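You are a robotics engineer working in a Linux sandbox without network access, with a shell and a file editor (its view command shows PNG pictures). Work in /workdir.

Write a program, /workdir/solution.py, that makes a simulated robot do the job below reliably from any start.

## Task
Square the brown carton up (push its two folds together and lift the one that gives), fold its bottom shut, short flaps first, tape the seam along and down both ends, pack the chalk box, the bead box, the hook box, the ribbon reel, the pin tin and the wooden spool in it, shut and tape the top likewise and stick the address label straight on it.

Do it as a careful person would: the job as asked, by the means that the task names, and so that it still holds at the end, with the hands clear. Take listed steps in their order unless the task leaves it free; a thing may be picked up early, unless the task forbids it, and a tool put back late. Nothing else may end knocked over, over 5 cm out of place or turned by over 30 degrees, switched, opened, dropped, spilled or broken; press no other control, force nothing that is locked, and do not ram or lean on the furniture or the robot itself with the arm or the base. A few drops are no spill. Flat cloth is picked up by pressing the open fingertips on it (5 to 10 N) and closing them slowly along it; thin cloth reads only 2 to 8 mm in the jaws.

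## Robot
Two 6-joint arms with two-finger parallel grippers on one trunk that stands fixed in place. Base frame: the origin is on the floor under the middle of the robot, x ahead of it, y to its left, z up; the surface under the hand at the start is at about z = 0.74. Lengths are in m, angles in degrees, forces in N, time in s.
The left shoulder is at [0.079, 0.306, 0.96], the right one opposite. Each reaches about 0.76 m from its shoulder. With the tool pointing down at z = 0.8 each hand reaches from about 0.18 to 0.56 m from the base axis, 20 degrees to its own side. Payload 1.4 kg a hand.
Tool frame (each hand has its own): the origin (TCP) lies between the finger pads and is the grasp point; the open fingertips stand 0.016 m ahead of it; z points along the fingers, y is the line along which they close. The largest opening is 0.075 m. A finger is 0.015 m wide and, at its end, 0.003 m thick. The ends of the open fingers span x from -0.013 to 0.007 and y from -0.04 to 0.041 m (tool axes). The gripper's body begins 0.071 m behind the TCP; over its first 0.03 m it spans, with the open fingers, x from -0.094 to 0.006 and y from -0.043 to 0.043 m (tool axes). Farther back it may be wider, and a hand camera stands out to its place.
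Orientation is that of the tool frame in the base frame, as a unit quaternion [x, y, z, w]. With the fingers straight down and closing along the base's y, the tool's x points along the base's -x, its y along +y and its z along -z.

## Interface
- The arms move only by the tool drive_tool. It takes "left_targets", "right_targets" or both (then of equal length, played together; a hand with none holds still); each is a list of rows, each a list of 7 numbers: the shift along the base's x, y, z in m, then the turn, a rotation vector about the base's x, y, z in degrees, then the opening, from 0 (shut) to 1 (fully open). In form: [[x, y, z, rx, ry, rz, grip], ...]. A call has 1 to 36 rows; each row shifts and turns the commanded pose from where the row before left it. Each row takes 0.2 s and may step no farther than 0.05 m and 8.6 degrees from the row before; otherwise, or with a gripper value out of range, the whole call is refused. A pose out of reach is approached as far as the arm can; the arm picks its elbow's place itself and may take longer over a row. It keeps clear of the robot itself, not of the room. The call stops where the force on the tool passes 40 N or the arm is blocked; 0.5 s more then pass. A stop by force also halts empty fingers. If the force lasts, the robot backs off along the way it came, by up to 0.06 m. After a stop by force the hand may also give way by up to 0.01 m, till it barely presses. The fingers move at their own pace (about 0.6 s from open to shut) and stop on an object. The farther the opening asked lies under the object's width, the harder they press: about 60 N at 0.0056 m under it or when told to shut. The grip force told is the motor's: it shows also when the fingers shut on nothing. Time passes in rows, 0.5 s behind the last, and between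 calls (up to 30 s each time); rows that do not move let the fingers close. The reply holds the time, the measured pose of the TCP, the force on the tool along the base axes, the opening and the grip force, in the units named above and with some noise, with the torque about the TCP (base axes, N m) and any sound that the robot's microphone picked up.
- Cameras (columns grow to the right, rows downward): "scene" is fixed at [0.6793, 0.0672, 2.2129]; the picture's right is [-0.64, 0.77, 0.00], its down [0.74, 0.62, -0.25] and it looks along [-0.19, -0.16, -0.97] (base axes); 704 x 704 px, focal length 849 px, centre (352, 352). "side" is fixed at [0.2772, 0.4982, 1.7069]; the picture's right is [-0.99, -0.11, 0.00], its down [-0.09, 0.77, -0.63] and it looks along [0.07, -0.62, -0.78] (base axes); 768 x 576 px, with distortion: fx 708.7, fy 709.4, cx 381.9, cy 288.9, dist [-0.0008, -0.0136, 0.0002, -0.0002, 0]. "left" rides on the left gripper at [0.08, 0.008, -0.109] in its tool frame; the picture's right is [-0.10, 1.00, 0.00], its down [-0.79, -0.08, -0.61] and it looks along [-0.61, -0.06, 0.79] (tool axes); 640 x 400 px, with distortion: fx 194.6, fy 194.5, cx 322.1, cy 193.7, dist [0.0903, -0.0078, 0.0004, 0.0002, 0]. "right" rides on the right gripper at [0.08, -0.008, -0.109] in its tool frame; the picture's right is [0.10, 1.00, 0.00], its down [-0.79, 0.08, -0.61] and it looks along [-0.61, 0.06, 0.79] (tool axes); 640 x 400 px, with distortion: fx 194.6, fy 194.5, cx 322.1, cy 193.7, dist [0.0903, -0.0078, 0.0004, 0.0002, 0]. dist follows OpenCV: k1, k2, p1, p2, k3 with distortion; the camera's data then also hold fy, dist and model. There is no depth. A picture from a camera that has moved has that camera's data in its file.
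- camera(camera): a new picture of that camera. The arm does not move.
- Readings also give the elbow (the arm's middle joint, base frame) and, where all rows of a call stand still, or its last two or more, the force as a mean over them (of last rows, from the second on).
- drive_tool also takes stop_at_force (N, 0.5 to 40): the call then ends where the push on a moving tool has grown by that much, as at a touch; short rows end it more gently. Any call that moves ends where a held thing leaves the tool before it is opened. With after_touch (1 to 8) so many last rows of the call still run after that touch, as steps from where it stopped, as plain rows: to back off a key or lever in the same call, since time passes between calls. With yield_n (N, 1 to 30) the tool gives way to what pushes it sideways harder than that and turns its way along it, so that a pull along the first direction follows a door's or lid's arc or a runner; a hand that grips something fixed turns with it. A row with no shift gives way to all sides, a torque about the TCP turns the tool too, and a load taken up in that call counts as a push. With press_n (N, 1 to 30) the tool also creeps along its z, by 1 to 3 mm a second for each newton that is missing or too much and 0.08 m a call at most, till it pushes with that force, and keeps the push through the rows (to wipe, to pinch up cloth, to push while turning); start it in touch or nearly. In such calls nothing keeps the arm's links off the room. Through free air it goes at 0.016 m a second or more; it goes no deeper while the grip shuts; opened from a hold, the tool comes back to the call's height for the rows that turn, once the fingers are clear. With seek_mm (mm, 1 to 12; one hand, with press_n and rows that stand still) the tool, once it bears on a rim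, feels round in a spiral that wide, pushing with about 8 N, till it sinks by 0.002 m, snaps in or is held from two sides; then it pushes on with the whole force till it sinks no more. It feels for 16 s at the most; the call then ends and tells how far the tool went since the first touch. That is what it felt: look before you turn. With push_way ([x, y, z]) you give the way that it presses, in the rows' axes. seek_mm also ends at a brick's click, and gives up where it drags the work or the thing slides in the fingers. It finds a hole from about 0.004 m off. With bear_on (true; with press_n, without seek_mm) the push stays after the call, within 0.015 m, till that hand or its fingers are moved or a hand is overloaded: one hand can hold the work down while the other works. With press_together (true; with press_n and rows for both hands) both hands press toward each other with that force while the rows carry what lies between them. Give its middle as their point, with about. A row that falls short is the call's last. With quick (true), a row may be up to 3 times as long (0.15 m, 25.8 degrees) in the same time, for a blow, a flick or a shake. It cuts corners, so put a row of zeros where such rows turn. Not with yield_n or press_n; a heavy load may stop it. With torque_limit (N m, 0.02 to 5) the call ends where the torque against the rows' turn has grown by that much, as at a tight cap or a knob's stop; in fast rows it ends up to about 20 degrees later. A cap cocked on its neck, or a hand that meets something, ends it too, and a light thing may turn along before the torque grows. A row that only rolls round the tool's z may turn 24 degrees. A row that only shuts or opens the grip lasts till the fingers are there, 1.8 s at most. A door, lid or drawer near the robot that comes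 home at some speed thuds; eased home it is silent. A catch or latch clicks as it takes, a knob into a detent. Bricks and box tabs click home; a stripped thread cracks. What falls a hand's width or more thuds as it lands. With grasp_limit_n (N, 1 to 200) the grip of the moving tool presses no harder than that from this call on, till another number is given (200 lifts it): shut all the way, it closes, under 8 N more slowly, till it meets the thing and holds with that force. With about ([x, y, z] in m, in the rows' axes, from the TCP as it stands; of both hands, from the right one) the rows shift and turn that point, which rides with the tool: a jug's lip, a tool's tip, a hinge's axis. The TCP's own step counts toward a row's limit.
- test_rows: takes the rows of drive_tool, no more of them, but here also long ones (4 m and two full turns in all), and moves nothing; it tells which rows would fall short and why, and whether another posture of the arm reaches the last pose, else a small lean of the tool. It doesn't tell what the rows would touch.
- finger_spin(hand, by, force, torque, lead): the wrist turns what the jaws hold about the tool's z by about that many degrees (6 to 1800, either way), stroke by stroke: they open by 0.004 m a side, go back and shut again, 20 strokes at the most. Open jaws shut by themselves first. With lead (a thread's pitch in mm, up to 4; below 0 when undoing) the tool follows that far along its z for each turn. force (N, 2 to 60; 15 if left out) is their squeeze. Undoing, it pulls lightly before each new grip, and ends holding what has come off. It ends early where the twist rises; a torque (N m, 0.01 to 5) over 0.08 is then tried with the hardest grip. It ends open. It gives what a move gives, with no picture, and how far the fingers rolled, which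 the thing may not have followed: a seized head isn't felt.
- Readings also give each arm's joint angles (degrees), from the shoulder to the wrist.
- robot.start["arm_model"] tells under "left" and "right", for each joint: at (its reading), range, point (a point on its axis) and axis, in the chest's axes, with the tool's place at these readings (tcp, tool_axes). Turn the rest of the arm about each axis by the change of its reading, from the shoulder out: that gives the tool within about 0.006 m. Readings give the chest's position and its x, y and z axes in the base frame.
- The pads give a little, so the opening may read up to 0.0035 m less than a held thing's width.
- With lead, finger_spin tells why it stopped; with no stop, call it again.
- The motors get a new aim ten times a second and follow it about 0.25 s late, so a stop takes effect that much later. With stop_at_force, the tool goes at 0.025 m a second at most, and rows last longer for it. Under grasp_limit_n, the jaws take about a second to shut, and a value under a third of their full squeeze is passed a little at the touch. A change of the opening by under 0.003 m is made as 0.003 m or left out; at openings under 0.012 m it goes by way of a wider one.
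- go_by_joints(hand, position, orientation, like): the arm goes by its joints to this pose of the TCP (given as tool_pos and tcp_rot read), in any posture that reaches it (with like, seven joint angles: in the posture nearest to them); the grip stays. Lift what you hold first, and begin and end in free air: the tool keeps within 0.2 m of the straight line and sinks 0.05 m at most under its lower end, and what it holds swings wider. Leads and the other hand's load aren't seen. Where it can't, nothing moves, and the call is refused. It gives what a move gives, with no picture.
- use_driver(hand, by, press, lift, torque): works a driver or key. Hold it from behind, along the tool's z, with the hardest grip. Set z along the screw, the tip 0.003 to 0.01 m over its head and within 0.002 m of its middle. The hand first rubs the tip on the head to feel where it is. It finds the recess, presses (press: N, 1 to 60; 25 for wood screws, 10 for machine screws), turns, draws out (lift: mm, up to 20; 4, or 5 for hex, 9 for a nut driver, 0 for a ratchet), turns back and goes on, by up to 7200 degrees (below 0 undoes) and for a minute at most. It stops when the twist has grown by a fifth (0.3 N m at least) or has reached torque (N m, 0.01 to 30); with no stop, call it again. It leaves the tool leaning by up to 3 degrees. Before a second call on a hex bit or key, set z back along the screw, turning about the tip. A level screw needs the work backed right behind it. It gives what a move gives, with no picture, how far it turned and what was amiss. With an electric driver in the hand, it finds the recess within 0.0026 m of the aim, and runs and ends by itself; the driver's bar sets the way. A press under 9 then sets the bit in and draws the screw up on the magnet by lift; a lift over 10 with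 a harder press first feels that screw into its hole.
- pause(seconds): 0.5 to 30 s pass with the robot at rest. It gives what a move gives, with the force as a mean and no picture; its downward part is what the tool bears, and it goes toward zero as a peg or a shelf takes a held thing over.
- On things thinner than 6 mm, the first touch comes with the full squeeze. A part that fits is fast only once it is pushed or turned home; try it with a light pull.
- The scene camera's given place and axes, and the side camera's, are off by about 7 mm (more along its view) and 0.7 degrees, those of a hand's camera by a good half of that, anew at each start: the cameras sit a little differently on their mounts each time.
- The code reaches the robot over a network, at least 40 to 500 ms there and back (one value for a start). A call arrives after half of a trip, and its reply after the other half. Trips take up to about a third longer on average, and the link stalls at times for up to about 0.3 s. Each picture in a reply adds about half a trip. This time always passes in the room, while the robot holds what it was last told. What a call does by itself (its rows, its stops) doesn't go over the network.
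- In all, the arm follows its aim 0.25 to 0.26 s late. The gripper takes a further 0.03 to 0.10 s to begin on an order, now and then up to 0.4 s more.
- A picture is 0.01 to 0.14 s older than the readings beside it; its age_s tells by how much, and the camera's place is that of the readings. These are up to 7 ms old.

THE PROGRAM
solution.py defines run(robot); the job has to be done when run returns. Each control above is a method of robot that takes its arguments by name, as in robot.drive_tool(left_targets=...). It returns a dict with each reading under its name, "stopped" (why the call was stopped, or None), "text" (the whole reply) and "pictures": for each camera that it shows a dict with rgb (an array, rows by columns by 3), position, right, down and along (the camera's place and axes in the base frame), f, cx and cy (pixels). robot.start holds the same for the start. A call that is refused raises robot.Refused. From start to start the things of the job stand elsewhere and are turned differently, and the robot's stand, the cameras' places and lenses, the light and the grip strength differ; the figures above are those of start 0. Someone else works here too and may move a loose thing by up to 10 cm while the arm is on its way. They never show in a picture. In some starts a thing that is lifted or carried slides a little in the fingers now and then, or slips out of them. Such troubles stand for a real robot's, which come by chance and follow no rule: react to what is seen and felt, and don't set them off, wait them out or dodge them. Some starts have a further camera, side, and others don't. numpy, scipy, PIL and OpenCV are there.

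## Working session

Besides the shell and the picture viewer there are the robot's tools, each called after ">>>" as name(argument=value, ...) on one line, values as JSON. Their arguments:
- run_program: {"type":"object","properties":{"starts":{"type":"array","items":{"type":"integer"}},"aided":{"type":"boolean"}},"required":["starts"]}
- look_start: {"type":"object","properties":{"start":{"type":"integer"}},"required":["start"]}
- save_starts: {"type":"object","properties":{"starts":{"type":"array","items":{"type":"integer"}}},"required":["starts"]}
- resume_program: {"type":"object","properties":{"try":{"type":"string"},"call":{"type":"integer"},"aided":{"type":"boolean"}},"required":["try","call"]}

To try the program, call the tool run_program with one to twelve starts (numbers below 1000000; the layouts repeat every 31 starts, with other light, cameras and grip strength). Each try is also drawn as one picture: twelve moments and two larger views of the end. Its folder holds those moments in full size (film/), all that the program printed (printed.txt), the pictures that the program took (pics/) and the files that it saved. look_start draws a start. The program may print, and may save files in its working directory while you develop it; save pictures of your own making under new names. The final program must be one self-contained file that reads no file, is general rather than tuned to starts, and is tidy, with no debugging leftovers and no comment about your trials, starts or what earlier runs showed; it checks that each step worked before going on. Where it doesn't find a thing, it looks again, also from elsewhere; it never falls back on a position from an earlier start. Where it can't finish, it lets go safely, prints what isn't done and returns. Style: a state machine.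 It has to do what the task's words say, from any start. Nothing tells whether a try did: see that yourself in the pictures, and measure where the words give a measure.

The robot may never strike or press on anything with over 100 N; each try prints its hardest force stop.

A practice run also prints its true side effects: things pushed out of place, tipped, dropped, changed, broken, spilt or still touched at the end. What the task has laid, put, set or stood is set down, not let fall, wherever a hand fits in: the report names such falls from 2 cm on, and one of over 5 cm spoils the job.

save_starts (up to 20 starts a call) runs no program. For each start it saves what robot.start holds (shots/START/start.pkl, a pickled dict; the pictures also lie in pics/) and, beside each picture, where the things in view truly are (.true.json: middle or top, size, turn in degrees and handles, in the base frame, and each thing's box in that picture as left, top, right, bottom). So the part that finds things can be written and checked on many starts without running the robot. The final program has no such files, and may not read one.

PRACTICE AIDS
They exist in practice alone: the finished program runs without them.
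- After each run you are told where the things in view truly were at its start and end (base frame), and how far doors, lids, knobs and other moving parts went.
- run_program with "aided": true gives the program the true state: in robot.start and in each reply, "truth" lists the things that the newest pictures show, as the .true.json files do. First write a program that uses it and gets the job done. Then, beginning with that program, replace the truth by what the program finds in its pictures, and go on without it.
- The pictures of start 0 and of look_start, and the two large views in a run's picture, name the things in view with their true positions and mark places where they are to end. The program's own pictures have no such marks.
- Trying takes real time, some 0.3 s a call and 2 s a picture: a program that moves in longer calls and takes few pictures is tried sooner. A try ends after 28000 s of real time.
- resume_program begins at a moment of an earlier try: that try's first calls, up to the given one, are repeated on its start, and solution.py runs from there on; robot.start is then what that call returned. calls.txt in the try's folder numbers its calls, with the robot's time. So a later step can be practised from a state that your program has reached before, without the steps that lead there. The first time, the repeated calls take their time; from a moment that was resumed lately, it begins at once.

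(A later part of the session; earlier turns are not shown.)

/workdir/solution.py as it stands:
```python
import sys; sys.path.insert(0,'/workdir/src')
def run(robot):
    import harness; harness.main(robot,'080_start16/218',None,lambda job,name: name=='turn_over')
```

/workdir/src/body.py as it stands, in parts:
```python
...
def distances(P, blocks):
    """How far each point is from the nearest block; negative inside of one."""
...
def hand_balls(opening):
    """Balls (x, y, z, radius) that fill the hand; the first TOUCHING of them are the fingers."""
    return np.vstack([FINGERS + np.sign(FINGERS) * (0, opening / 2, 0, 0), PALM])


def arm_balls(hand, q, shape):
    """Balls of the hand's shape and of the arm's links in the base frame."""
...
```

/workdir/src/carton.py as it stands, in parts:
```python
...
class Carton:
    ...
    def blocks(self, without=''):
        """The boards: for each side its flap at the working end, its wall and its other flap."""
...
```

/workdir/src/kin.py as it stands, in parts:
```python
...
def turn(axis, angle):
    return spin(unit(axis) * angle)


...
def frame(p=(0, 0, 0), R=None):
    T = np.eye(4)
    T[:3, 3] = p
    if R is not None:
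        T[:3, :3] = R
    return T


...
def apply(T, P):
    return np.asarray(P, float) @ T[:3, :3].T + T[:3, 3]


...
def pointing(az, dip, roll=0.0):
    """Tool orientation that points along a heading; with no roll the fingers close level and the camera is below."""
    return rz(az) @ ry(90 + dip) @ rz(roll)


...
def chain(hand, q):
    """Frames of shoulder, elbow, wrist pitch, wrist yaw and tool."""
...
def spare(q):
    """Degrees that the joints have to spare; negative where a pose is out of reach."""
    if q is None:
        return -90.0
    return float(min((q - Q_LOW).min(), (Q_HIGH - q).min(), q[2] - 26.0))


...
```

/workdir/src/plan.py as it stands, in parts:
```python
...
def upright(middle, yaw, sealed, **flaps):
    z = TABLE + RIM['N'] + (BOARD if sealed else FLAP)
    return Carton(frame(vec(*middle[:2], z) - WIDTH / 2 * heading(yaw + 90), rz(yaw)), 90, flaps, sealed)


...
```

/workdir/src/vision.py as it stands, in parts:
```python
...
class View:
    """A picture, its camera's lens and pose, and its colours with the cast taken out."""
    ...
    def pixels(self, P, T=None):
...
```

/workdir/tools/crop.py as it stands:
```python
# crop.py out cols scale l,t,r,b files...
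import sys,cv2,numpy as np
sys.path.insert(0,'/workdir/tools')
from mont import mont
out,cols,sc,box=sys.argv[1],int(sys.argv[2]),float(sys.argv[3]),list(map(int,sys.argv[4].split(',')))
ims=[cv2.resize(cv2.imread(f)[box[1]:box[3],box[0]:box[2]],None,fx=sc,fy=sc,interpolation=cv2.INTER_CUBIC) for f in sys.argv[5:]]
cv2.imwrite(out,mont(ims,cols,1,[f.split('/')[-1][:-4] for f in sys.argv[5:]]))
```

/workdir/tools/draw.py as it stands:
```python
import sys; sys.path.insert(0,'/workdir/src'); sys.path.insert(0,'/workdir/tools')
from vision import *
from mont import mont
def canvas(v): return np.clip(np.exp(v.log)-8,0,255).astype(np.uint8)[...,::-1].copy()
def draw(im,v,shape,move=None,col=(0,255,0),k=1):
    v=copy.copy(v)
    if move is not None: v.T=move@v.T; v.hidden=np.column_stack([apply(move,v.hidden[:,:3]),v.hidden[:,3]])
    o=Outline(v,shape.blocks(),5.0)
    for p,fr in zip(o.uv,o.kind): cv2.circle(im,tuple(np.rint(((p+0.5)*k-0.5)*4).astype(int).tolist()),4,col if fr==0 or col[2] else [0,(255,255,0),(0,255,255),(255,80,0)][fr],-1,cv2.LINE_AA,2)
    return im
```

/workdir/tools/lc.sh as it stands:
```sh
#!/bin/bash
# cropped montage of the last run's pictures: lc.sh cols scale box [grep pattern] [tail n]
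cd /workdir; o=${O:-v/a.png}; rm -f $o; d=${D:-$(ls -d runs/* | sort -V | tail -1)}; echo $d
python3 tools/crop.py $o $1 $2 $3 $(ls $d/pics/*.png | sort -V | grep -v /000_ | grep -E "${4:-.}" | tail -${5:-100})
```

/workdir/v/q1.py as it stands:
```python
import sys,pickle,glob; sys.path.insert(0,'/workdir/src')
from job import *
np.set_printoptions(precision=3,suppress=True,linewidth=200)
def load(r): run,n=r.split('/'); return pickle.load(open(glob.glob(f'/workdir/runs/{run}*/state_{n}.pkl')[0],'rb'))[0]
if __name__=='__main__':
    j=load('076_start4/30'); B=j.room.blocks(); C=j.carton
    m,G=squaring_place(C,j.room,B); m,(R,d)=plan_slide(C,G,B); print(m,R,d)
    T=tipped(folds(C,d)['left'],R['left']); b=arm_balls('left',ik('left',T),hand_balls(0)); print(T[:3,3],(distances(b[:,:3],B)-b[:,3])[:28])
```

>>> resume_program(try="080_start16", call=218, aided=true)

```text
start 16: the program ran to its end; ended at 504 s after 55 calls; force stops 0; side effects: none; picture: runs/081_start16/film.png
truly, at the start (base frame, m): brown carton middle [0.431, -0.122, 0.742], turned -86.0 degrees; chalk box middle [0.266, 0.022, 0.752], turned -166.0 degrees; brown carton inside top [0.387, -0.125, 0.818], turned -86.0 degrees; bead box middle [0.279, 0.111, 0.757], turned 15.0 degrees; hook box middle [0.496, 0.079, 0.75], turned 34.0 degrees; ribbon reel middle [0.31, 0.235, 0.754], turned 18.0 degrees; pin tin middle [0.382, 0.17, 0.753], turned -86.0 degrees; wooden spool middle [0.418, 0.228, 0.76], turned -174.0 degrees; address label middle [0.594, 0.14, 0.815], turned -86.0 degrees; brown carton left bottom flap middle [0.344, -0.093, 0.748], turned to 0.0 degrees (shut 90.0, open 0.0); brown carton front bottom flap middle [0.343, -0.128, 0.742],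 turned to 0.0 degrees (shut 90.0, open 0.0); spool rod middle [0.377, 0.305, 0.794], turned -86.0 degrees; brown carton left wall middle [0.429, -0.087, 0.748], turned to 2.0 degrees (shut 90.0, open 0.0); brown carton back bottom flap middle [0.353, -0.278, 0.751], turned to 0.0 degrees (shut 90.0, open 0.0); cone holder middle [0.284, 0.294, 0.757], turned -86.0 degrees; spool rod middle [0.418, 0.308, 0.794], turned -86.0 degrees
truly, at the end (base frame, m): brown carton middle [0.441, -0.252, 0.866], turned -43.0 degrees; chalk box middle [0.266, 0.022, 0.752], turned -166.0 degrees; brown carton inside top [0.493, -0.196, 0.911], turned -43.0 degrees; bead box middle [0.279, 0.111, 0.757], turned 15.0 degrees; hook box middle [0.496, 0.079, 0.75], turned 34.0 degrees; ribbon reel middle [0.31, 0.235, 0.754], turned 18.0 degrees; pin tin middle [0.382, 0.17, 0.753], turned -86.0 degrees; wooden spool middle [0.418, 0.228, 0.76], turned -174.0 degrees; address label middle [0.594, 0.14, 0.815], turned -86.0 degrees; red tape gun middle [0.446, -0.458, 0.769], turned 38.0 degrees; brown carton left bottom flap middle [0.441, -0.149, 0.913], turned to 90.1 degrees (shut 90.0, open 0.0); brown carton left wall middle [0.414, -0.122, 0.866], turned to 87.4 degrees (shut 90.0, open 0.0); brown carton back bottom flap middle [0.524, -0.173, 0.917], turned to 90.3 degrees (shut 90.0, open 0.0); brown carton front bottom flap middle [0.467, -0.225, 0.917], turned to 90.3 degrees (shut 90.0, open 0.0); brown carton back wall middle [0.55, -0.145, 0.866], turned to 92.6 degrees (shut 90.0, open 0.0); brown carton left top flap middle [0.414, -0.122, 0.782], turned to 0.0 degrees (shut 90.0, open 0.0)
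truly, parts that move: brown carton left bottom flap turns from 90 (shut) to 0 (open) degrees: 0 at the start, 0 to 90.1 on the way, 90.1 at the end; brown carton front bottom flap turns from 90 (shut) to 0 (open) degrees: 0 at the start, 0 to 90.4 on the way, 90.3 at the end; brown carton left wall turns from 90 (shut) to 0 (open) degrees: 2 at the start, 2 to 87.5 on the way, 87.4 at the end; brown carton back bottom flap turns from 90 (shut) to 0 (open) degrees: 0 at the start, 0 to 90.3 on the way, 90.3 at the end; brown carton right bottom flap turns from 90 (shut) to 0 (open) degrees: 88.8 at the start, 88.8 to 90.3 on the way, 90.3 at the end; brown carton back wall turns from 90 (shut) to 0 (open) degrees: 92.6 at the start, 92.5 to 92.6 on the way, 92.6 at the end; brown carton left top flap turns from 90 (shut) to 0 (open) degrees: 0 at the start, 0 to 0 on the way, 0 at the end; brown carton front top flap turns from 90 (shut) to 0 (open) degrees: 1.4 at the start, 0.8 to 1.4 on the way, 0.8 at the end
[]
    roll [ 0.1275 -0.036  88.     -6.5    -1.    ] [ 0.1316 -0.0067 -0.0363] 88 ['rip']
    roll [ 0.1275 -0.024  88.     -6.5    -1.    ] [ 0.1318 -0.0068 -0.0231] 88 ['rip']
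    roll [ 0.1275 -0.008  88.     -6.5    -1.    ] [ 0.132  -0.007  -0.0087] 88 ['rip']
    roll [ 0.102  0.016 88.    -1.     0.   ] [0.0968 0.0004 0.0215] 89 ['rip']
    roll [ 0.102  0.014 88.    -1.     6.5  ] [0.0969 0.0049 0.0222] 89 []
    roll [ 0.05   0.014 88.    -1.     6.5  ] [0.0608 0.0079 0.0221] 86 ['rip']
  peek@239 [-3  2  0] y-43.0 t90 sk88 bB90 fB90 lB90 rB90 gun err(uvw) [ 4  3 -2] y-31.0 t91 | est y-33 t91
    hold [-0.005  -0.0023  0.0008] [-0.9  2.2 19.9]
    roll [ 0.     0.014 78.    -1.     6.5  ] [0.0078 0.0077 0.0214] 77 ['rip', 'rip', 'rip']
    roll [-0.04   0.014 60.    -1.     6.5  ] [-0.0372  0.0048  0.0194] 60 ['rip', 'rip']
    roll [-0.075  0.014 52.    -1.     6.5  ] [-0.0724  0.0021  0.0177] 52 ['rip']
    roll [-0.104  0.014 46.    -1.     6.5  ] [-0.1027 -0.0011  0.0166] 46 ['rip']
  peek@247 [-4  1  0] y-43.0 t90 sk87 bB90 fB90 lB90 gun err(uvw) [ 7  6 -2] y-44.0 t90 | est y-43 t89
    roll [-0.1315 -0.012  38.      0.      1.    ] [-0.1369 -0.0014 -0.0177] 40 []
    roll [-0.1275 -0.012  38.      6.5     1.    ] [-0.1338 -0.0009 -0.0193] 40 ['rip']
    roll [-0.1275 -0.024  38.      6.5     1.    ] [-0.1342 -0.0004 -0.03  ] 40 []
    roll [-0.1275 -0.036  38.      6.5     1.    ] [-0.1341 -0.0001 -0.0416] 40 ['rip']
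    roll [-0.1275 -0.048  38.      6.5     1.    ] [-0.1344 -0.0004 -0.0548] 40 []
    roll [-0.1275 -0.058  38.      6.5     1.    ] [-0.1342 -0.0016 -0.0648] 40 []
  peek@254 [-4  1  0] y-43.0 t90 sk88 bB90 fB90 lB90 gun err(uvw) [ 3 -1 -4] y-44.0 t90 | est y-45 t90
    roll [-0.1275 -0.056  46.      2.      1.    ] [-0.1292 -0.0052 -0.0596] 47 []
    roll [-0.1275 -0.056  50.      2.      1.    ] [-0.1299 -0.0028 -0.0584] 51 ['snap']
  peek@257 [-4  1  0] y-43.0 t90 sk88 bB90 fB90 lB90 gun err(uvw) [ 5 -1 -4] y-44.0 t90 | est y-44 t90
    roll [-0.16  0.05 65.    0.    0.  ] [-0.1595 -0.002   0.0509] 65 []
    roll [-0.02  0.08 70.    0.    0.  ] [-0.0209 -0.0047  0.0796] 71 []
  fit@263 sl (0.497 -0.200 -43) sk87 L90 R90 N89 F88 sup0.91 n331 | [ 1 -2  0] y-43.0 t90 sk87 bB90 fB90 lB90
== rest_gun call 263 t482 cpu2
  peek@267 [ 1 -2  0] y-43.0 t90 sk87 bB90 fB90 lB90 gun err(uvw) [9 1 1] y38.0 t0 | est y38 t1
== turn_over call 270 t502 cpu2
END call 273 t502 cpu2 mem125 [0.441, -0.252, 0.866] y-43.0 t90 sk87 bB90 fB90 lB90
```

```bash
cd /workdir && head -16 runs/081_start16/printed.txt; ls runs/081_start16/pics | grep png | tr '\n' ' '; tools/lc.sh 2 1 0,0,640,400 'left' 6
```

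```text
== tape call 218 t0 cpu0
  fit@224 slr (0.488 -0.203 -43) sk88 L91 R91 N43 F35 sup0.83 n320 | [ 1 -1  0] y-43.0 t90 sk87 bB35 fB43 lB90 rB89
    hold [-0.0016 -0.0029 -0.008 ] [-7.   7.8 24.5]
  fit@227 sl (0.491 -0.197 -43) sk88 L90 R90 N86 F87 sup0.70 n265 | [-3  1  0] y-43.0 t90 sk87 bB88 fB90 lB90 rB90
    roll [ 0.1275 -0.06   88.      0.      0.    ] [ 0.1248 -0.0047 -0.0615] 89 []
  peek@229 [-3  1  0] y-43.0 t90 sk87 bB88 fB90 lB90 rB90 gun err(uvw) [8 2 0] y-63.0 t89 | est y-80 t89
    roll [ 0.1275 -0.06   88.     -6.5     0.    ] [ 0.131  -0.0066 -0.0614] 88 []
  peek@231 [-3  1  0] y-43.0 t90 sk87 bB88 fB90 lB90 rB90 gun err(uvw) [7 8 1] y-60.0 t89 | est y-126 t89
    roll [ 0.1275 -0.048  88.     -6.5    -1.    ] [ 0.1315 -0.0066 -0.0489] 88 []
    roll [ 0.1275 -0.036  88.     -6.5    -1.    ] [ 0.1316 -0.0067 -0.0363] 88 ['rip']
    roll [ 0.1275 -0.024  88.     -6.5    -1.    ] [ 0.1318 -0.0068 -0.0231] 88 ['rip']
    roll [ 0.1275 -0.008  88.     -6.5    -1.    ] [ 0.132  -0.007  -0.0087] 88 ['rip']
    roll [ 0.102  0.016 88.    -1.     0.   ] [0.0968 0.0004 0.0215] 89 ['rip']
    roll [ 0.102  0.014 88.    -1.     6.5  ] [0.0969 0.0049 0.0222] 89 []
    roll [ 0.05   0.014 88.    -1.     6.5  ] [0.0608 0.0079 0.0221] 86 ['rip']
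  peek@239 [-3  2  0] y-43.0 t90 sk88 bB90 fB90 lB90 rB90 gun err(uvw) [ 4  3 -2] y-31.0 t91 | est y-33 t91
257_right.png 262_scene.png 263_left.png 264_right.png 266_scene.png 267_left.png 269_scene.png 271_scene.png 279_left.png 288_scene.png 295_left.png 298_left.png 304_scene.png 305_left.png 309_right.png 313_scene.png 314_left.png 315_right.png runs/081_start16
```

View /workdir/v/a.png

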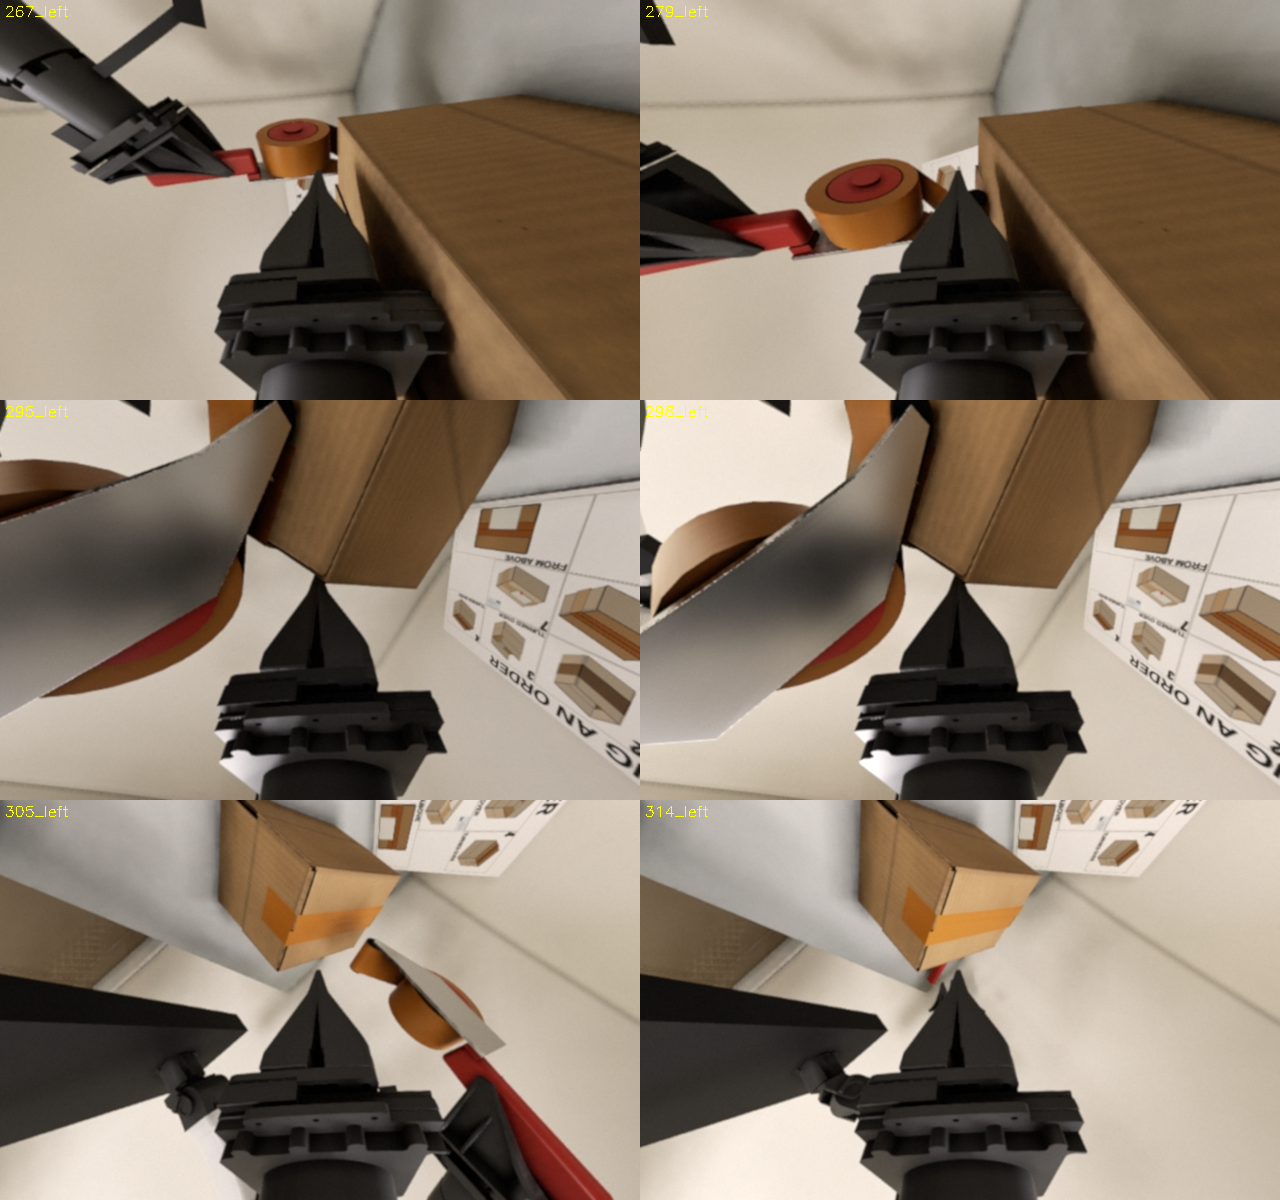

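```bash
cd /workdir; cat runs/069*/solution.py; echo ------; tail -30 runs/069*/printed.txt | cut -c1-200; echo -----; cat runs/071*/solution.py; tail -22 runs/071*/printed.txt | cut -c1-200
```

```text
import sys; sys.path.insert(0,'/workdir/src')
from dev import *
def run(robot):
    a=Arms(robot); eye=Eye(robot); D=(0.403,-0.254,-45); h='right'; a.opening[h]=0; l='left'; a.opening[l]=0
    B=boxof(eye,D); g=Gun(a,B,eye); a.cmd[h]=lastcmd('068',h); a.load[h]=gun_load(g.G); a.cmd[l]=lastcmd('064',l,13)
    g.off=vec(-0.003,-0.008,0)
    P=dict(pic=None,y=-0.002,rounds=1,free=(0,0,0))
    g.go(-0.155,-0.07,56,0,-1,step=0.012,**P)
    for z in (-0.08,-0.087,-0.094,-0.101,-0.108,-0.115,-0.125):
        g.go(-0.146,z,56,0.5,-1,**P)
        if 'snap' in a.last['text']: break
    g.go(-0.17,-0.07,60,0,0,step=0.012,**P); g.go(-0.17,0.05,65,0,0,step=0.015,**P); g.go(0,0.07,70,0,0,step=0.02,**P)
    box=[standing(B.c,B.yaw,(0.227,0.157,B.H))]+TABLE16
    a.line(l,shifted(a.pose(l),0.05*UP),0.01); eye.pic('left'); a.park(l,box)
    T=lying((0.36,-0.49),60)@g.G
    a.travel(h,shifted(T,0.21*UP),box)
    T=lying((0.33,-0.5),40)@g.G
    a.line(h,shifted(T,0.21*UP)); a.line(h,shifted(T,0.03*UP)); a.line(h,shifted(T,0.002*UP),0.005); a.grip(h,0.05); a.load[h]=None; a.shift(h,0.1*UP)
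    eye.state('scene')
    p0=B.c-0.09*B.e-0.078*B.f+0.12*UP; c0=B.c+0.113*B.e; R0=RZ(30,55)
    a.travel(h,tipped(p0-0.03*B.f,R0),box,0); a.line(h,tipped(p0,R0),0.008)
    a.run({h:[tipped(c0+rz(-t)@(p0-c0),R0) for t in np.arange(0,35,2.0)]}); a.shift(h,vec(-0.04,-0.02,0)); a.park(h,[standing((0.52,-0.17),-80,(0.23,0.16,0.18))]); eye.state('scene')
    B=boxof(eye,(0.44,-0.18,-80)); box=[standing(B.c,B.yaw,(0.227,0.157,B.H)),standing((0.45,-0.45),40,(0.35,0.15,0.06))]+TABLE16
    pv=B.c+0.097*UP-0.05*B.f; sweep=[Block(frame(pv,rz(B.yaw)),(0.1135,0.17,0.17))]+[standing((0.4,0.24),0,(0.5,0.5,0.04)),WALL16]
    R={}; p={}
    for k in HANDS:
        p[k]=pv-SIDE[k]*0.1135*B.e
        R[k]=choose(k,[p[k],p[k]+0.07*UP],[sweep]*2,0,azs=range(-180,180,15),pitches=(15,30,45,55),ok=lambda R:SIDE[k]*R[:,2]@B.e>0.55)
    for k in HANDS:
        T=tipped(p[k]-SIDE[k]*0.03*B.e,R[k]); a.travel(k,T,box,0); a.settle(k,T); eye.pic(k)
    def at(d,F): return {k:loaded(k,tipped(p[k]+d,R[k]),[(SIDE[k]*F*B.e,p[k]+d)]) for k in HANDS}
    def go(d,F,n=8):
        T=at(d,F); a.run({k:[blend(a.cmd[k],T[k],(i+1)/n) for i in range(n)] for k in HANDS})
    go(0*UP,0); go(0*UP,7); [brief(a,k) for k in HANDS]; eye.state('scene')
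    for z in (0.03,0.06,0.08): go(z*UP,7); eye.state('scene')
    for z in (0.06,0.04,0.03): go(z*UP,7); eye.state('scene')
    go(0.03*UP,0); eye.state('scene')
------
(-0.155, -0.07, 56, 0, -1) roller [-0.154 -0.005 -0.063] b 55 off [-0.003 -0.008  0.   ] [ 1.1 -0.2 -3.1] []
(-0.146, -0.08, 56, 0.5, -1) roller [-0.154  0.006 -0.07 ] b 57 off [-0.003 -0.008  0.   ] [-5.   0.9 -1.6] []
(-0.146, -0.087, 56, 0.5, -1) roller [-0.158  0.012 -0.074] b 57 off [-0.003 -0.008  0.   ] [-4.8  0.  -0.1] []
(-0.146, -0.094, 56, 0.5, -1) roller [-0.161  0.016 -0.079] b 58 off [-0.003 -0.008  0.   ] [-5.4 -0.8  0.7] []
(-0.146, -0.101, 56, 0.5, -1) roller [-0.165  0.02  -0.084] b 58 off [-0.003 -0.008  0.   ] [-7.5 -2.   1.2] []
(-0.146, -0.108, 56, 0.5, -1) roller [-0.169  0.024 -0.089] b 58 off [-0.003 -0.008  0.   ] [-7.9 -0.3  1.9] []
(-0.146, -0.115, 56, 0.5, -1) roller [-0.171  0.023 -0.097] b 59 off [-0.003 -0.008  0.   ] [-7.4 -1.3  1.6] []
(-0.146, -0.125, 56, 0.5, -1) roller [-0.174  0.028 -0.105] b 59 off [-0.003 -0.008  0.   ] [-9.3 -0.6  2.8] []
(-0.17, -0.07, 60, 0, 0) roller [-0.165  0.    -0.062] b 58 off [-0.003 -0.008  0.   ] [ 0.3  0.1 -5.5] []
(-0.17, 0.05, 65, 0, 0) roller [-0.162  0.001  0.06 ] b 63 off [-0.003 -0.008  0.   ] [-0.9 -1.1 -6.1] ['heard: snap']
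(0, 0.07, 70, 0, 0) roller [ 0.006 -0.001  0.081] b 69 off [-0.003 -0.008  0.   ] [-0.3 -0.7 -5.2] []
C [0.404, -0.255, 0.866] y-45.0 t90 | frontB 90.0 | rightB 91.4 | red tape gun [0.399, -0.43, 0.769] y44.0 t0
C [0.462, -0.166, 0.866] y-75.0 t90
left 46 ((-75, 30, -90),)
right 24 ((60, 30, 30),)
 l [ 0.454 -0.037  0.843] err [ -4   5 -10] F [-2.5, 5.7, -0.9] w 0.0
 r [ 0.517 -0.279  0.856] err [ 18 -13   8] F [2.1, -6.7, 0.0] w 0.0
C [0.463, -0.168, 0.868] y-75.0 t90 | frontT 0.8 | leftB 89.7 | leftT -0.0 | leftW 90.4 | rightB 91.3 | rightT 0.0
C [0.472, -0.164, 0.901] y-76.0 t103 | frontT 0.8 | leftB 89.7 | leftT -0.0 | leftW 90.4 | rightB 91.3 | rightT 0.0
C [0.487, -0.16, 0.935] y-78.0 t123 | frontT 0.8 | leftB 89.7 | leftT -0.0 | leftW 90.4 | rightB 91.3 | rightT 0.0
C [0.533, -0.149, 0.915] y-76.0 t153 | frontB 90.0 | frontT 0.8 | leftB 89.7 | leftT -0.0 | leftW 90.4 | rightT 0.0
C [0.53, -0.15, 0.909] y-75.0 t158 | frontB 90.0 | frontT 0.8 | leftB 89.7 | leftT -0.0 | leftW 90.4 | rightT 0.0
C [0.521, -0.151, 0.902] y-73.0 t175 | frontB 90.0 | frontT 0.8 | leftB 89.7 | leftT -0.0 | leftW 90.4 | rightT 0.0
C [0.52, -0.152, 0.897] y-74.0 t179 | backB 87.8 | frontB 90.0 | frontT 0.8 | leftB 89.7 | leftT -0.0 | leftW 90.4 | rightT 0.0
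C [0.522, -0.153, 0.895] y-74.0 t180 | backB 87.8 | frontB 90.0 | frontT 0.8 | leftB 89.7 | leftT -0.0 | leftW 90.4 | rightT 0.0
-----
import sys; sys.path.insert(0,'/workdir/src')
from dev import *
def run(robot):
    a=Arms(robot); eye=Eye(robot); h='right'; a.opening[h]=0; l='left'; a.opening[l]=0
    e=aim(-74,0); f=np.cross(UP,e); c=vec(0.522,-0.153,0.897)
    box=[standing(c-0.037*f,-74,(0.227,0.18,0.157)),standing((0.45,-0.45),40,(0.35,0.15,0.06)),standing((0.4,0.24),0,(0.5,0.5,0.035)),standing((0.62,0.14),0,(0.13,0.12,0.08)),standing((0.54,0.31),0,(0.04,0.04,0.23)),WALL16]
    d=aim(4,0); a.cmd[l]=lastcmd('070',l,-5)
    def rep(cam=l):
        eye.pic(cam); t=eye.new.get('address label',{}); print(np.round(a.pose(l)[:3,3],3),a.force(l),a.width(l),[t.get(k) for k in ('centre','yaw','tilt','foot_top_z')],eye.new.get('label feeder',{}).get('centre'),heard(a))
    def mv(dd,k=l,step=0.005):
        s=a.play({k:between(a.cmd[k],shifted(a.cmd[k],dd),step)})
        if s: print(s)
    for dd in (0.015*UP+0.003*d,0.015*UP+0.003*d,0.015*UP+0.003*d,0.015*UP+0.003*d,0.02*UP,0.12*UP): mv(dd); rep()
    T=frame(c-0.085*e+0.10*UP,axes(aim(-74,12),UP)); a.line(l,T); a.settle(l,T); rep()
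    R=RZ(35,55); P=tipped(c+0.0*e+0.06*UP,R)
    a.travel(h,shifted(P,0.06*e),box,0); a.settle(h,shifted(P,0.06*e)); rep(h)
    for z in (0.04,0.02,0.015,0.01): mv(-z*UP); rep(h)
    a.line(h,P); mv(-0.065*UP,h); brief(a,h); rep(h)
    a.grip(l,0.012); rep(h); mv(-0.04*e); rep(h); mv(-0.04*e+0.03*UP); rep(h)
    mv(0.04*UP,h); rep(h); eye.pic('scene')
[0.541 0.136 0.83 ] [ 0.1 -0.2 -6.7] 0.0053 [[0.594, 0.14, 0.817], -86.0, 0, [0.815, 0.82]] [0.62, 0.142, 0.777] []
[0.541 0.134 0.832] [  3.   -1.  -10.4] 0.006 [[0.594, 0.14, 0.818], -86.0, 0, [0.815, 0.821]] [0.62, 0.142, 0.777] []
[0.541 0.134 0.84 ] [  5.5   0.2 -12.3] 0.0058 [[0.594, 0.141, 0.823], -86.0, 3, [0.816, 0.829]] [0.617, 0.142, 0.781] []
[0.55  0.136 0.879] [ 0.1 -0.2 -1.6] 0.0002 [[0.598, 0.139, 0.845], -89.0, 32, [0.815, 0.875]] [0.617, 0.143, 0.777] []
[0.551 0.136 0.902] [ 0.3 -0.1 -0.8] 0.0002 [[0.598, 0.14, 0.866], -88.0, 33, [0.835, 0.897]] [0.617, 0.143, 0.777] []
[0.551 0.138 1.02 ] [ 0.3  0.4 -1.7] 0.0002 [[0.598, 0.14, 0.985], -88.0, 33, [0.954, 1.015]] [0.617, 0.143, 0.777] []
[ 0.499 -0.072  0.999] [-1.7  1.1  0.5] 0.0002 [[0.524, -0.116, 0.959], -165.0, 31, [0.932, 0.985]] None []
[ 0.499 -0.072  0.999] [-2.1  0.5  0. ] 0.0002 [[0.524, -0.116, 0.959], -165.0, 31, [0.933, 0.985]] None []
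[ 0.5   -0.072  0.959] [-0.2 -0.2  0.6] 0.0002 [[0.525, -0.118, 0.921], -165.0, 28, [0.897, 0.945]] None []
[ 0.5   -0.071  0.938] [-0.3 -0.5  1.8] 0.0002 [[0.525, -0.121, 0.911], -165.0, 15, [0.897, 0.925]] None []
[ 0.499 -0.073  0.924] [0.  0.1 1. ] 0.0002 [[0.526, -0.122, 0.904], -165.0, 1, [0.897, 0.911]] None []
[ 0.5   -0.073  0.921] [-0.8  0.4  3.7] 0.0002 [[0.527, -0.124, 0.903], -166.0, 1, [0.898, 0.908]] None []
 r [ 0.516 -0.157  0.918] err [ 1  1 13] F [-6.0, -3.4, 18.6] w 0.0
[ 0.501 -0.073  0.92 ] [ 1.3 -1.1  2.4] 0.0002 [[0.528, -0.123, 0.902], -165.0, 1, [0.897, 0.908]] None []
[ 0.501 -0.075  0.927] [-0.9  0.2  5.3] 0.0118 [[0.529, -0.123, 0.904], -165.0, 4, [0.897, 0.91]] None []
[ 0.489 -0.036  0.925] [ 1.  -2.4  0.7] 0.012 [[0.529, -0.122, 0.899], -165.0, 2, [0.897, 0.9]] None []
[0.478 0.004 0.943] [ 1.6 -0.9 -0.2] 0.0122 [[0.529, -0.122, 0.898], -165.0, 2, [0.897, 0.9]] None []
[0.478 0.004 0.944] [ 0.4 -0.2 -1.5] 0.0122 [[0.528, -0.122, 0.897], -165.0, 0, [0.897, 0.898]] None []
```

```bash
cd /workdir && cat v/rooms.py; cat v/p3.py; cat > v/k1.py <<'E'
import sys; sys.path[:0]=['/workdir/src','/workdir/v']
from q1 import *
def pose(C,e,f,end,lean,side,tw,h=0.022):
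    p=C.middle+e*C.e+f*C.f; p[2]=TABLE+2*BOARD+h
    return frame(p,turn(C.e,side)@pointing(C.yaw+tw+(180 if end>0 else 0),90+lean))
for spot,yaw,fl in (((0.42,-0.19),-76,{}),((0.42,-0.19),-76,dict(F=-20))):
  C=upright(spot,yaw,True,**fl); B=C.blocks(); print(spot,yaw,fl)
  for op in (0.044,0.058):
    shape=hand_balls(op)
    for f in (-0.03,-0.022,0.022,0.032,0.04):
        row=[]
        for e in (-0.07,-0.055,-0.03,0,0.03,0.055,0.07):
            b=(-99,)
            for o in itertools.product((1,-1),range(-4,37,4),range(-12,25,4),(0,)):
                q=ik('right',pose(C,e,f,*o))
                if spare(q)<5: continue
                a=arm_balls('right',q,shape)[4:]; m=1000*(distances(a[:,:3],B)-a[:,3]).min()
                if m>b[0]: b=(m,*o[:3])
            row.append('%3d(%2d %2d %3d)'%b)
        print(op,'%6.3f'%f,' '.join(row))
E
python v/k1.py
```

```text
import sys,pickle,time; sys.path.insert(0,'/workdir/src'); sys.path.insert(0,'/workdir/v')
from room import *
from lay import things
from c1 import flat
np.set_printoptions(precision=3,suppress=True,linewidth=200)
OUT=pickle.load(open('/workdir/v/d5.pkl','rb'))
def room(s):
    R=Room(); T=things(s)
    for n,S in OUT[s].items():
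        t=T.get('address label' if n=='label' else n)
        if t and n!='rod block': R.seen[n]=Sighting(1,vec(*t['centre'][:2],t['foot_top_z'][1]),t['yaw'])
        elif S.score>{'tape gun':0.8,'rod block':0.45,'sheet':0.5}.get(n,9): R.seen[n]=S
    R.anchor()
    if 'tape gun' not in R.seen: G=R.bench@R.LANDMARKS['tape gun']; R.seen['tape gun']=Sighting(1,G[:3,3]+0.057*UP,azimuth(G[:3,0]))
    return R
if __name__=='__main__':
    for s in range(31): R=room(s); print(s,R.bench[:2,3],round(azimuth(R.bench[:3,0])),len(R.seen),end=' | ')
    T=frame((0.4,-0.2,0.9),pointing(10,60)); B=R.blocks(); t=time.time()
    for i in range(1000): comfort({'right':T},0,B)
    print(time.time()-t,len(B),pointing(20,50,30)-axes(heading(20,50),heading(110))@rz(30))
from rooms import *
from plan import *
def fmt(m,C): return '%3d (%.2f %.2f %d)'%(m,*C.middle[:2],C.yaw)
OUT={}
for s in range(31):
    t=time.time(); R=room(s); B=R.blocks(); C=flat(s)
    ms,G=squaring_place(C,R,B)
    m1,P1=best_place(FOLDING_SPOTS,False,short_flap_margins,R,B)
    mr,o=plan_raising(G.but(skew=75),P1,B)
    m2,P2=best_place(SEALING_SPOTS,False,sealing_margins,R,B)
    mb,_=plan_bend(P1.but(L=85,R=85),'N',B,P2); t1=time.time()
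    mg,Gr=gun_rest(R.seen['tape gun'],R,R.blocks('tape gun')+P2.blocks())
    OUT[s]=G,P1,P2,Gr
    print('%2d'%s,fmt(ms,G),'raise %d'%mr,o,fmt(m1,P1),'N%d'%mb,fmt(m2,P2),'gun %d'%mg,Gr[:2,3].round(2),round(azimuth(Gr[:3,0])),'%.0f %.0fs'%(t1-t,time.time()-t1))
pickle.dump(OUT,open('/workdir/v/p3.pkl','wb'))
(0.42, -0.19) -76 {}
0.044 -0.030   1(-1 32  -4)   1(-1 28  -4)   0(-1 16  -4)   0( 1  4  -4)   0( 1 16  -4)  -2( 1 28  -4)   1( 1 32  -4)
0.044 -0.022   2(-1 32   4)   2(-1 28   4)   1(-1 16   0)   2(-1  4   0)   1( 1 16   0)  -2( 1 24   0)   2( 1 32   0)
0.044  0.022   0(-1  0  12)   2(-1 28  20)   1(-1 16  20)   2(-1  8  16)   1( 1 16  20)  -2( 1 28  20)   0( 1  0  20)
0.044  0.032   0(-1  0  16)   1(-1 28  24)   1(-1 16  24)   2(-1  8  20)   1( 1 16  20)  -2( 1 28  24)   0( 1  0  20)
0.044  0.040   0(-1  0  24)  -3(-1 24  24)   1(-1 16  24)   2(-1  8  24)   1( 1 16  24)  -3( 1 24  24)   0( 1  0  20)
0.058 -0.030  -3(-1  0  -4)  -5(-1 24  -4)  -4(-1 16  -4)  -3( 1  4  -4)  -4( 1 16  -4)  -5( 1 24  -4)  -3( 1  0  -4)
0.058 -0.022   0(-1 36   0)   0(-1 28   0)   0(-1 16   0)   0(-1  4   0)   0( 1 16   0)  -2( 1 24   0)   0( 1  0   0)
0.058  0.022   0(-1  0  12)   2(-1 28  20)   1(-1 16  20)   2(-1  8  16)   1( 1 16  20)  -2( 1 28  20)   0( 1  0  20)
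0.058  0.032   0(-1  0  16)   1(-1 28  24)   1(-1 16  24)   2(-1  8  20)   1( 1 16  20)  -2( 1 28  24)   0( 1  0  20)
0.058  0.040   0(-1  0  24)  -3(-1 24  24)   1(-1 16  24)   2(-1  8  24)   1( 1 16  24)  -3( 1 24  24)   0( 1  0  20)
(0.42, -0.19) -76 {'F': -20}
0.044 -0.030   1(-1 32  -8)   3(-1 28  -8)   1(-1 16  -8)   2(-1  4  -8)   1( 1 16  -8)  -2( 1 28  -8)   2( 1 32  -8)
0.044 -0.022   3(-1 32   0)   3(-1 28  -4)   1(-1 16   0)   2(-1  4  -8)   1( 1 16  -8)  -2( 1 28  -4)   3( 1 32   0)
0.044  0.022   3(-1 32  16)   3(-1 28  16)   1(-1 16   8)   2(-1  8  16)   1( 1 16   8)  -2( 1 28  12)   3( 1 32  16)
0.044  0.032   3(-1 32  20)   3(-1 28  20)   1(-1 16  20)   2(-1  8  12)   1( 1 16  12)  -2( 1 28  16)   3( 1 32  24)
0.044  0.040   3(-1 32  24)   3(-1 28  24)   1(-1 16  20)   2(-1  8  20)   1( 1 16  20)  -1( 1 28  20)   3( 1 32  24)
0.058 -0.030   0(-1  0 -12)  -2(-1 28  -8)   0(-1 16  -8)   0( 1  4 -12)   0( 1 16  -8)  -2( 1 28  -8)   0( 1  0  -8)
0.058 -0.022   2(-1 32  -4)   2(-1 28  -4)   1(-1 16  -4)   2(-1  4  -8)   1( 1 16  -8)  -2( 1 28  -4)   2( 1 32  -4)
0.058  0.022   3(-1 32  16)   3(-1 28  16)   1(-1 16   8)   2(-1  8  16)   1( 1 16   8)  -2( 1 28  12)   3( 1 32  16)
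0.058  0.032   3(-1 32  20)   3(-1 28  20)   1(-1 16  20)   2(-1  8  16)   1( 1 16  16)  -2( 1 28  16)   3( 1 32  24)
0.058  0.040   0(-1  0  16)   0(-1 28  24)   1(-1 16  24)   2(-1  8  20)   1( 1 16  24)  -2( 1 28  24)   0( 1  0  20)
```

```bash
cd /workdir && cat v/f1.py; cat > v/k2.py <<'E'
import sys,json; sys.path[:0]=['/workdir/src','/workdir/v']
from q1 import *
from PIL import Image
ims=[]
for s in (16,3):
  S=pickle.load(open(f'/workdir/shots/{s}/start.pkl','rb'))
  for cam in S['pictures']:
    if cam not in ('scene','side'): continue
    v=View(S['pictures'][cam]); h='right'
    T=frame(S[h+'_tool_pos'],Rot.from_quat(S[h+'_tcp_rot']).as_matrix()); ch=chain(h,ik(h,T)); Y=ch[3]
    k=4; im=cv2.resize(S['pictures'][cam]['rgb'],None,fx=k,fy=k,interpolation=cv2.INTER_CUBIC); im=(255*(im/255.)**0.55).astype(np.uint8)
    a=np.radians(np.arange(0,360,15))
    for z in (0.04,0.088):
        for p in v.pixels(apply(Y,np.c_[0.029*np.cos(a),0.029*np.sin(a),0*a+z])): cv2.circle(im,tuple(((p+0.5)*k).astype(int)),2,(255,0,0),-1)
    for p in v.pixels(apply(T,np.array(list(itertools.product((.074,.106),(-.024,.008),(-.114,-.146)))+list(itertools.product((-.094,.006),(-.043,.043),(-.071,-.101)))))): cv2.circle(im,tuple(((p+0.5)*k).astype(int)),2,(0,255,0),-1)
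    c=((v.pixels(apply(T,(0,0,-0.1)))+0.5)*k).astype(int); im=np.pad(im,((400,400),(400,400),(0,0))); ims.append(cv2.resize(im[c[1]:c[1]+800,c[0]:c[0]+800],(600,600)))
Image.fromarray(np.hstack(ims[:2])).save('v/a.png')
E
python v/k2.py
```

```text
import sys,pickle,glob,json; sys.path[:0]=['/workdir/src','/workdir/tools']
from eyes import *
from draw import *
from ortho import loadpic
def loadall(p):
    f=open(p,'rb'); o=[]
    try:
        while 1: o.append(pickle.load(f))
    except EOFError: return o
def pics(d): return [p for p in sorted(glob.glob(d+'/pics/*.png'),key=lambda p:int(p.split('/')[-1].split('_')[0])) if '/000_' not in p]
def mkview(d,r):
    v=View(loadpic(pics(d)[r[0]-1])); v.T,v.hidden,v.spread,v.pivot=r[1:]; v.path=pics(d)[r[0]-1]; return v
def getfit(run,n,k=0):
    d=glob.glob('/workdir/runs/%s*'%run)[0]
    r=[r for r in loadall(d+'/fits.pkl') if r[0]==n][k]
    return r[1],r[2],[mkview(d,x) for x in r[3]],r[4],r[5],r[6]
def show(views,C,moves,G=None,k=2,out='/workdir/v/a.png',W=700):
    ims=[]
    for v,m in zip(views,moves):
        uv=v.pixels(C.points()); lo=np.clip(uv.min(0)-25,0,v.size).astype(int); hi=np.clip(uv.max(0)+25,0,v.size).astype(int)
        k=min(W/(hi[0]-lo[0]),W*0.8/(hi[1]-lo[1]))
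        im=cv2.resize(canvas(v),None,fx=k,fy=k,interpolation=cv2.INTER_CUBIC)
        if G is not None: draw(im,v,G,None,(0,0,255),k)
        draw(im,v,C,m,k=k); im=im[int(lo[1]*k):int(hi[1]*k),int(lo[0]*k):int(hi[0]*k)]
        ims.append(np.pad(im,((0,int(W*0.8)+2-im.shape[0]),(0,4),(0,0))))
    cv2.imwrite(out,np.hstack(ims))
if __name__=='__main__':
    G,sp,views,C,moves,t=getfit(sys.argv[1],int(sys.argv[2]),int(sys.argv[3]) if len(sys.argv)>3 else 0)
    show(views,C,moves,W=700 if len(views)<3 else 560)
```

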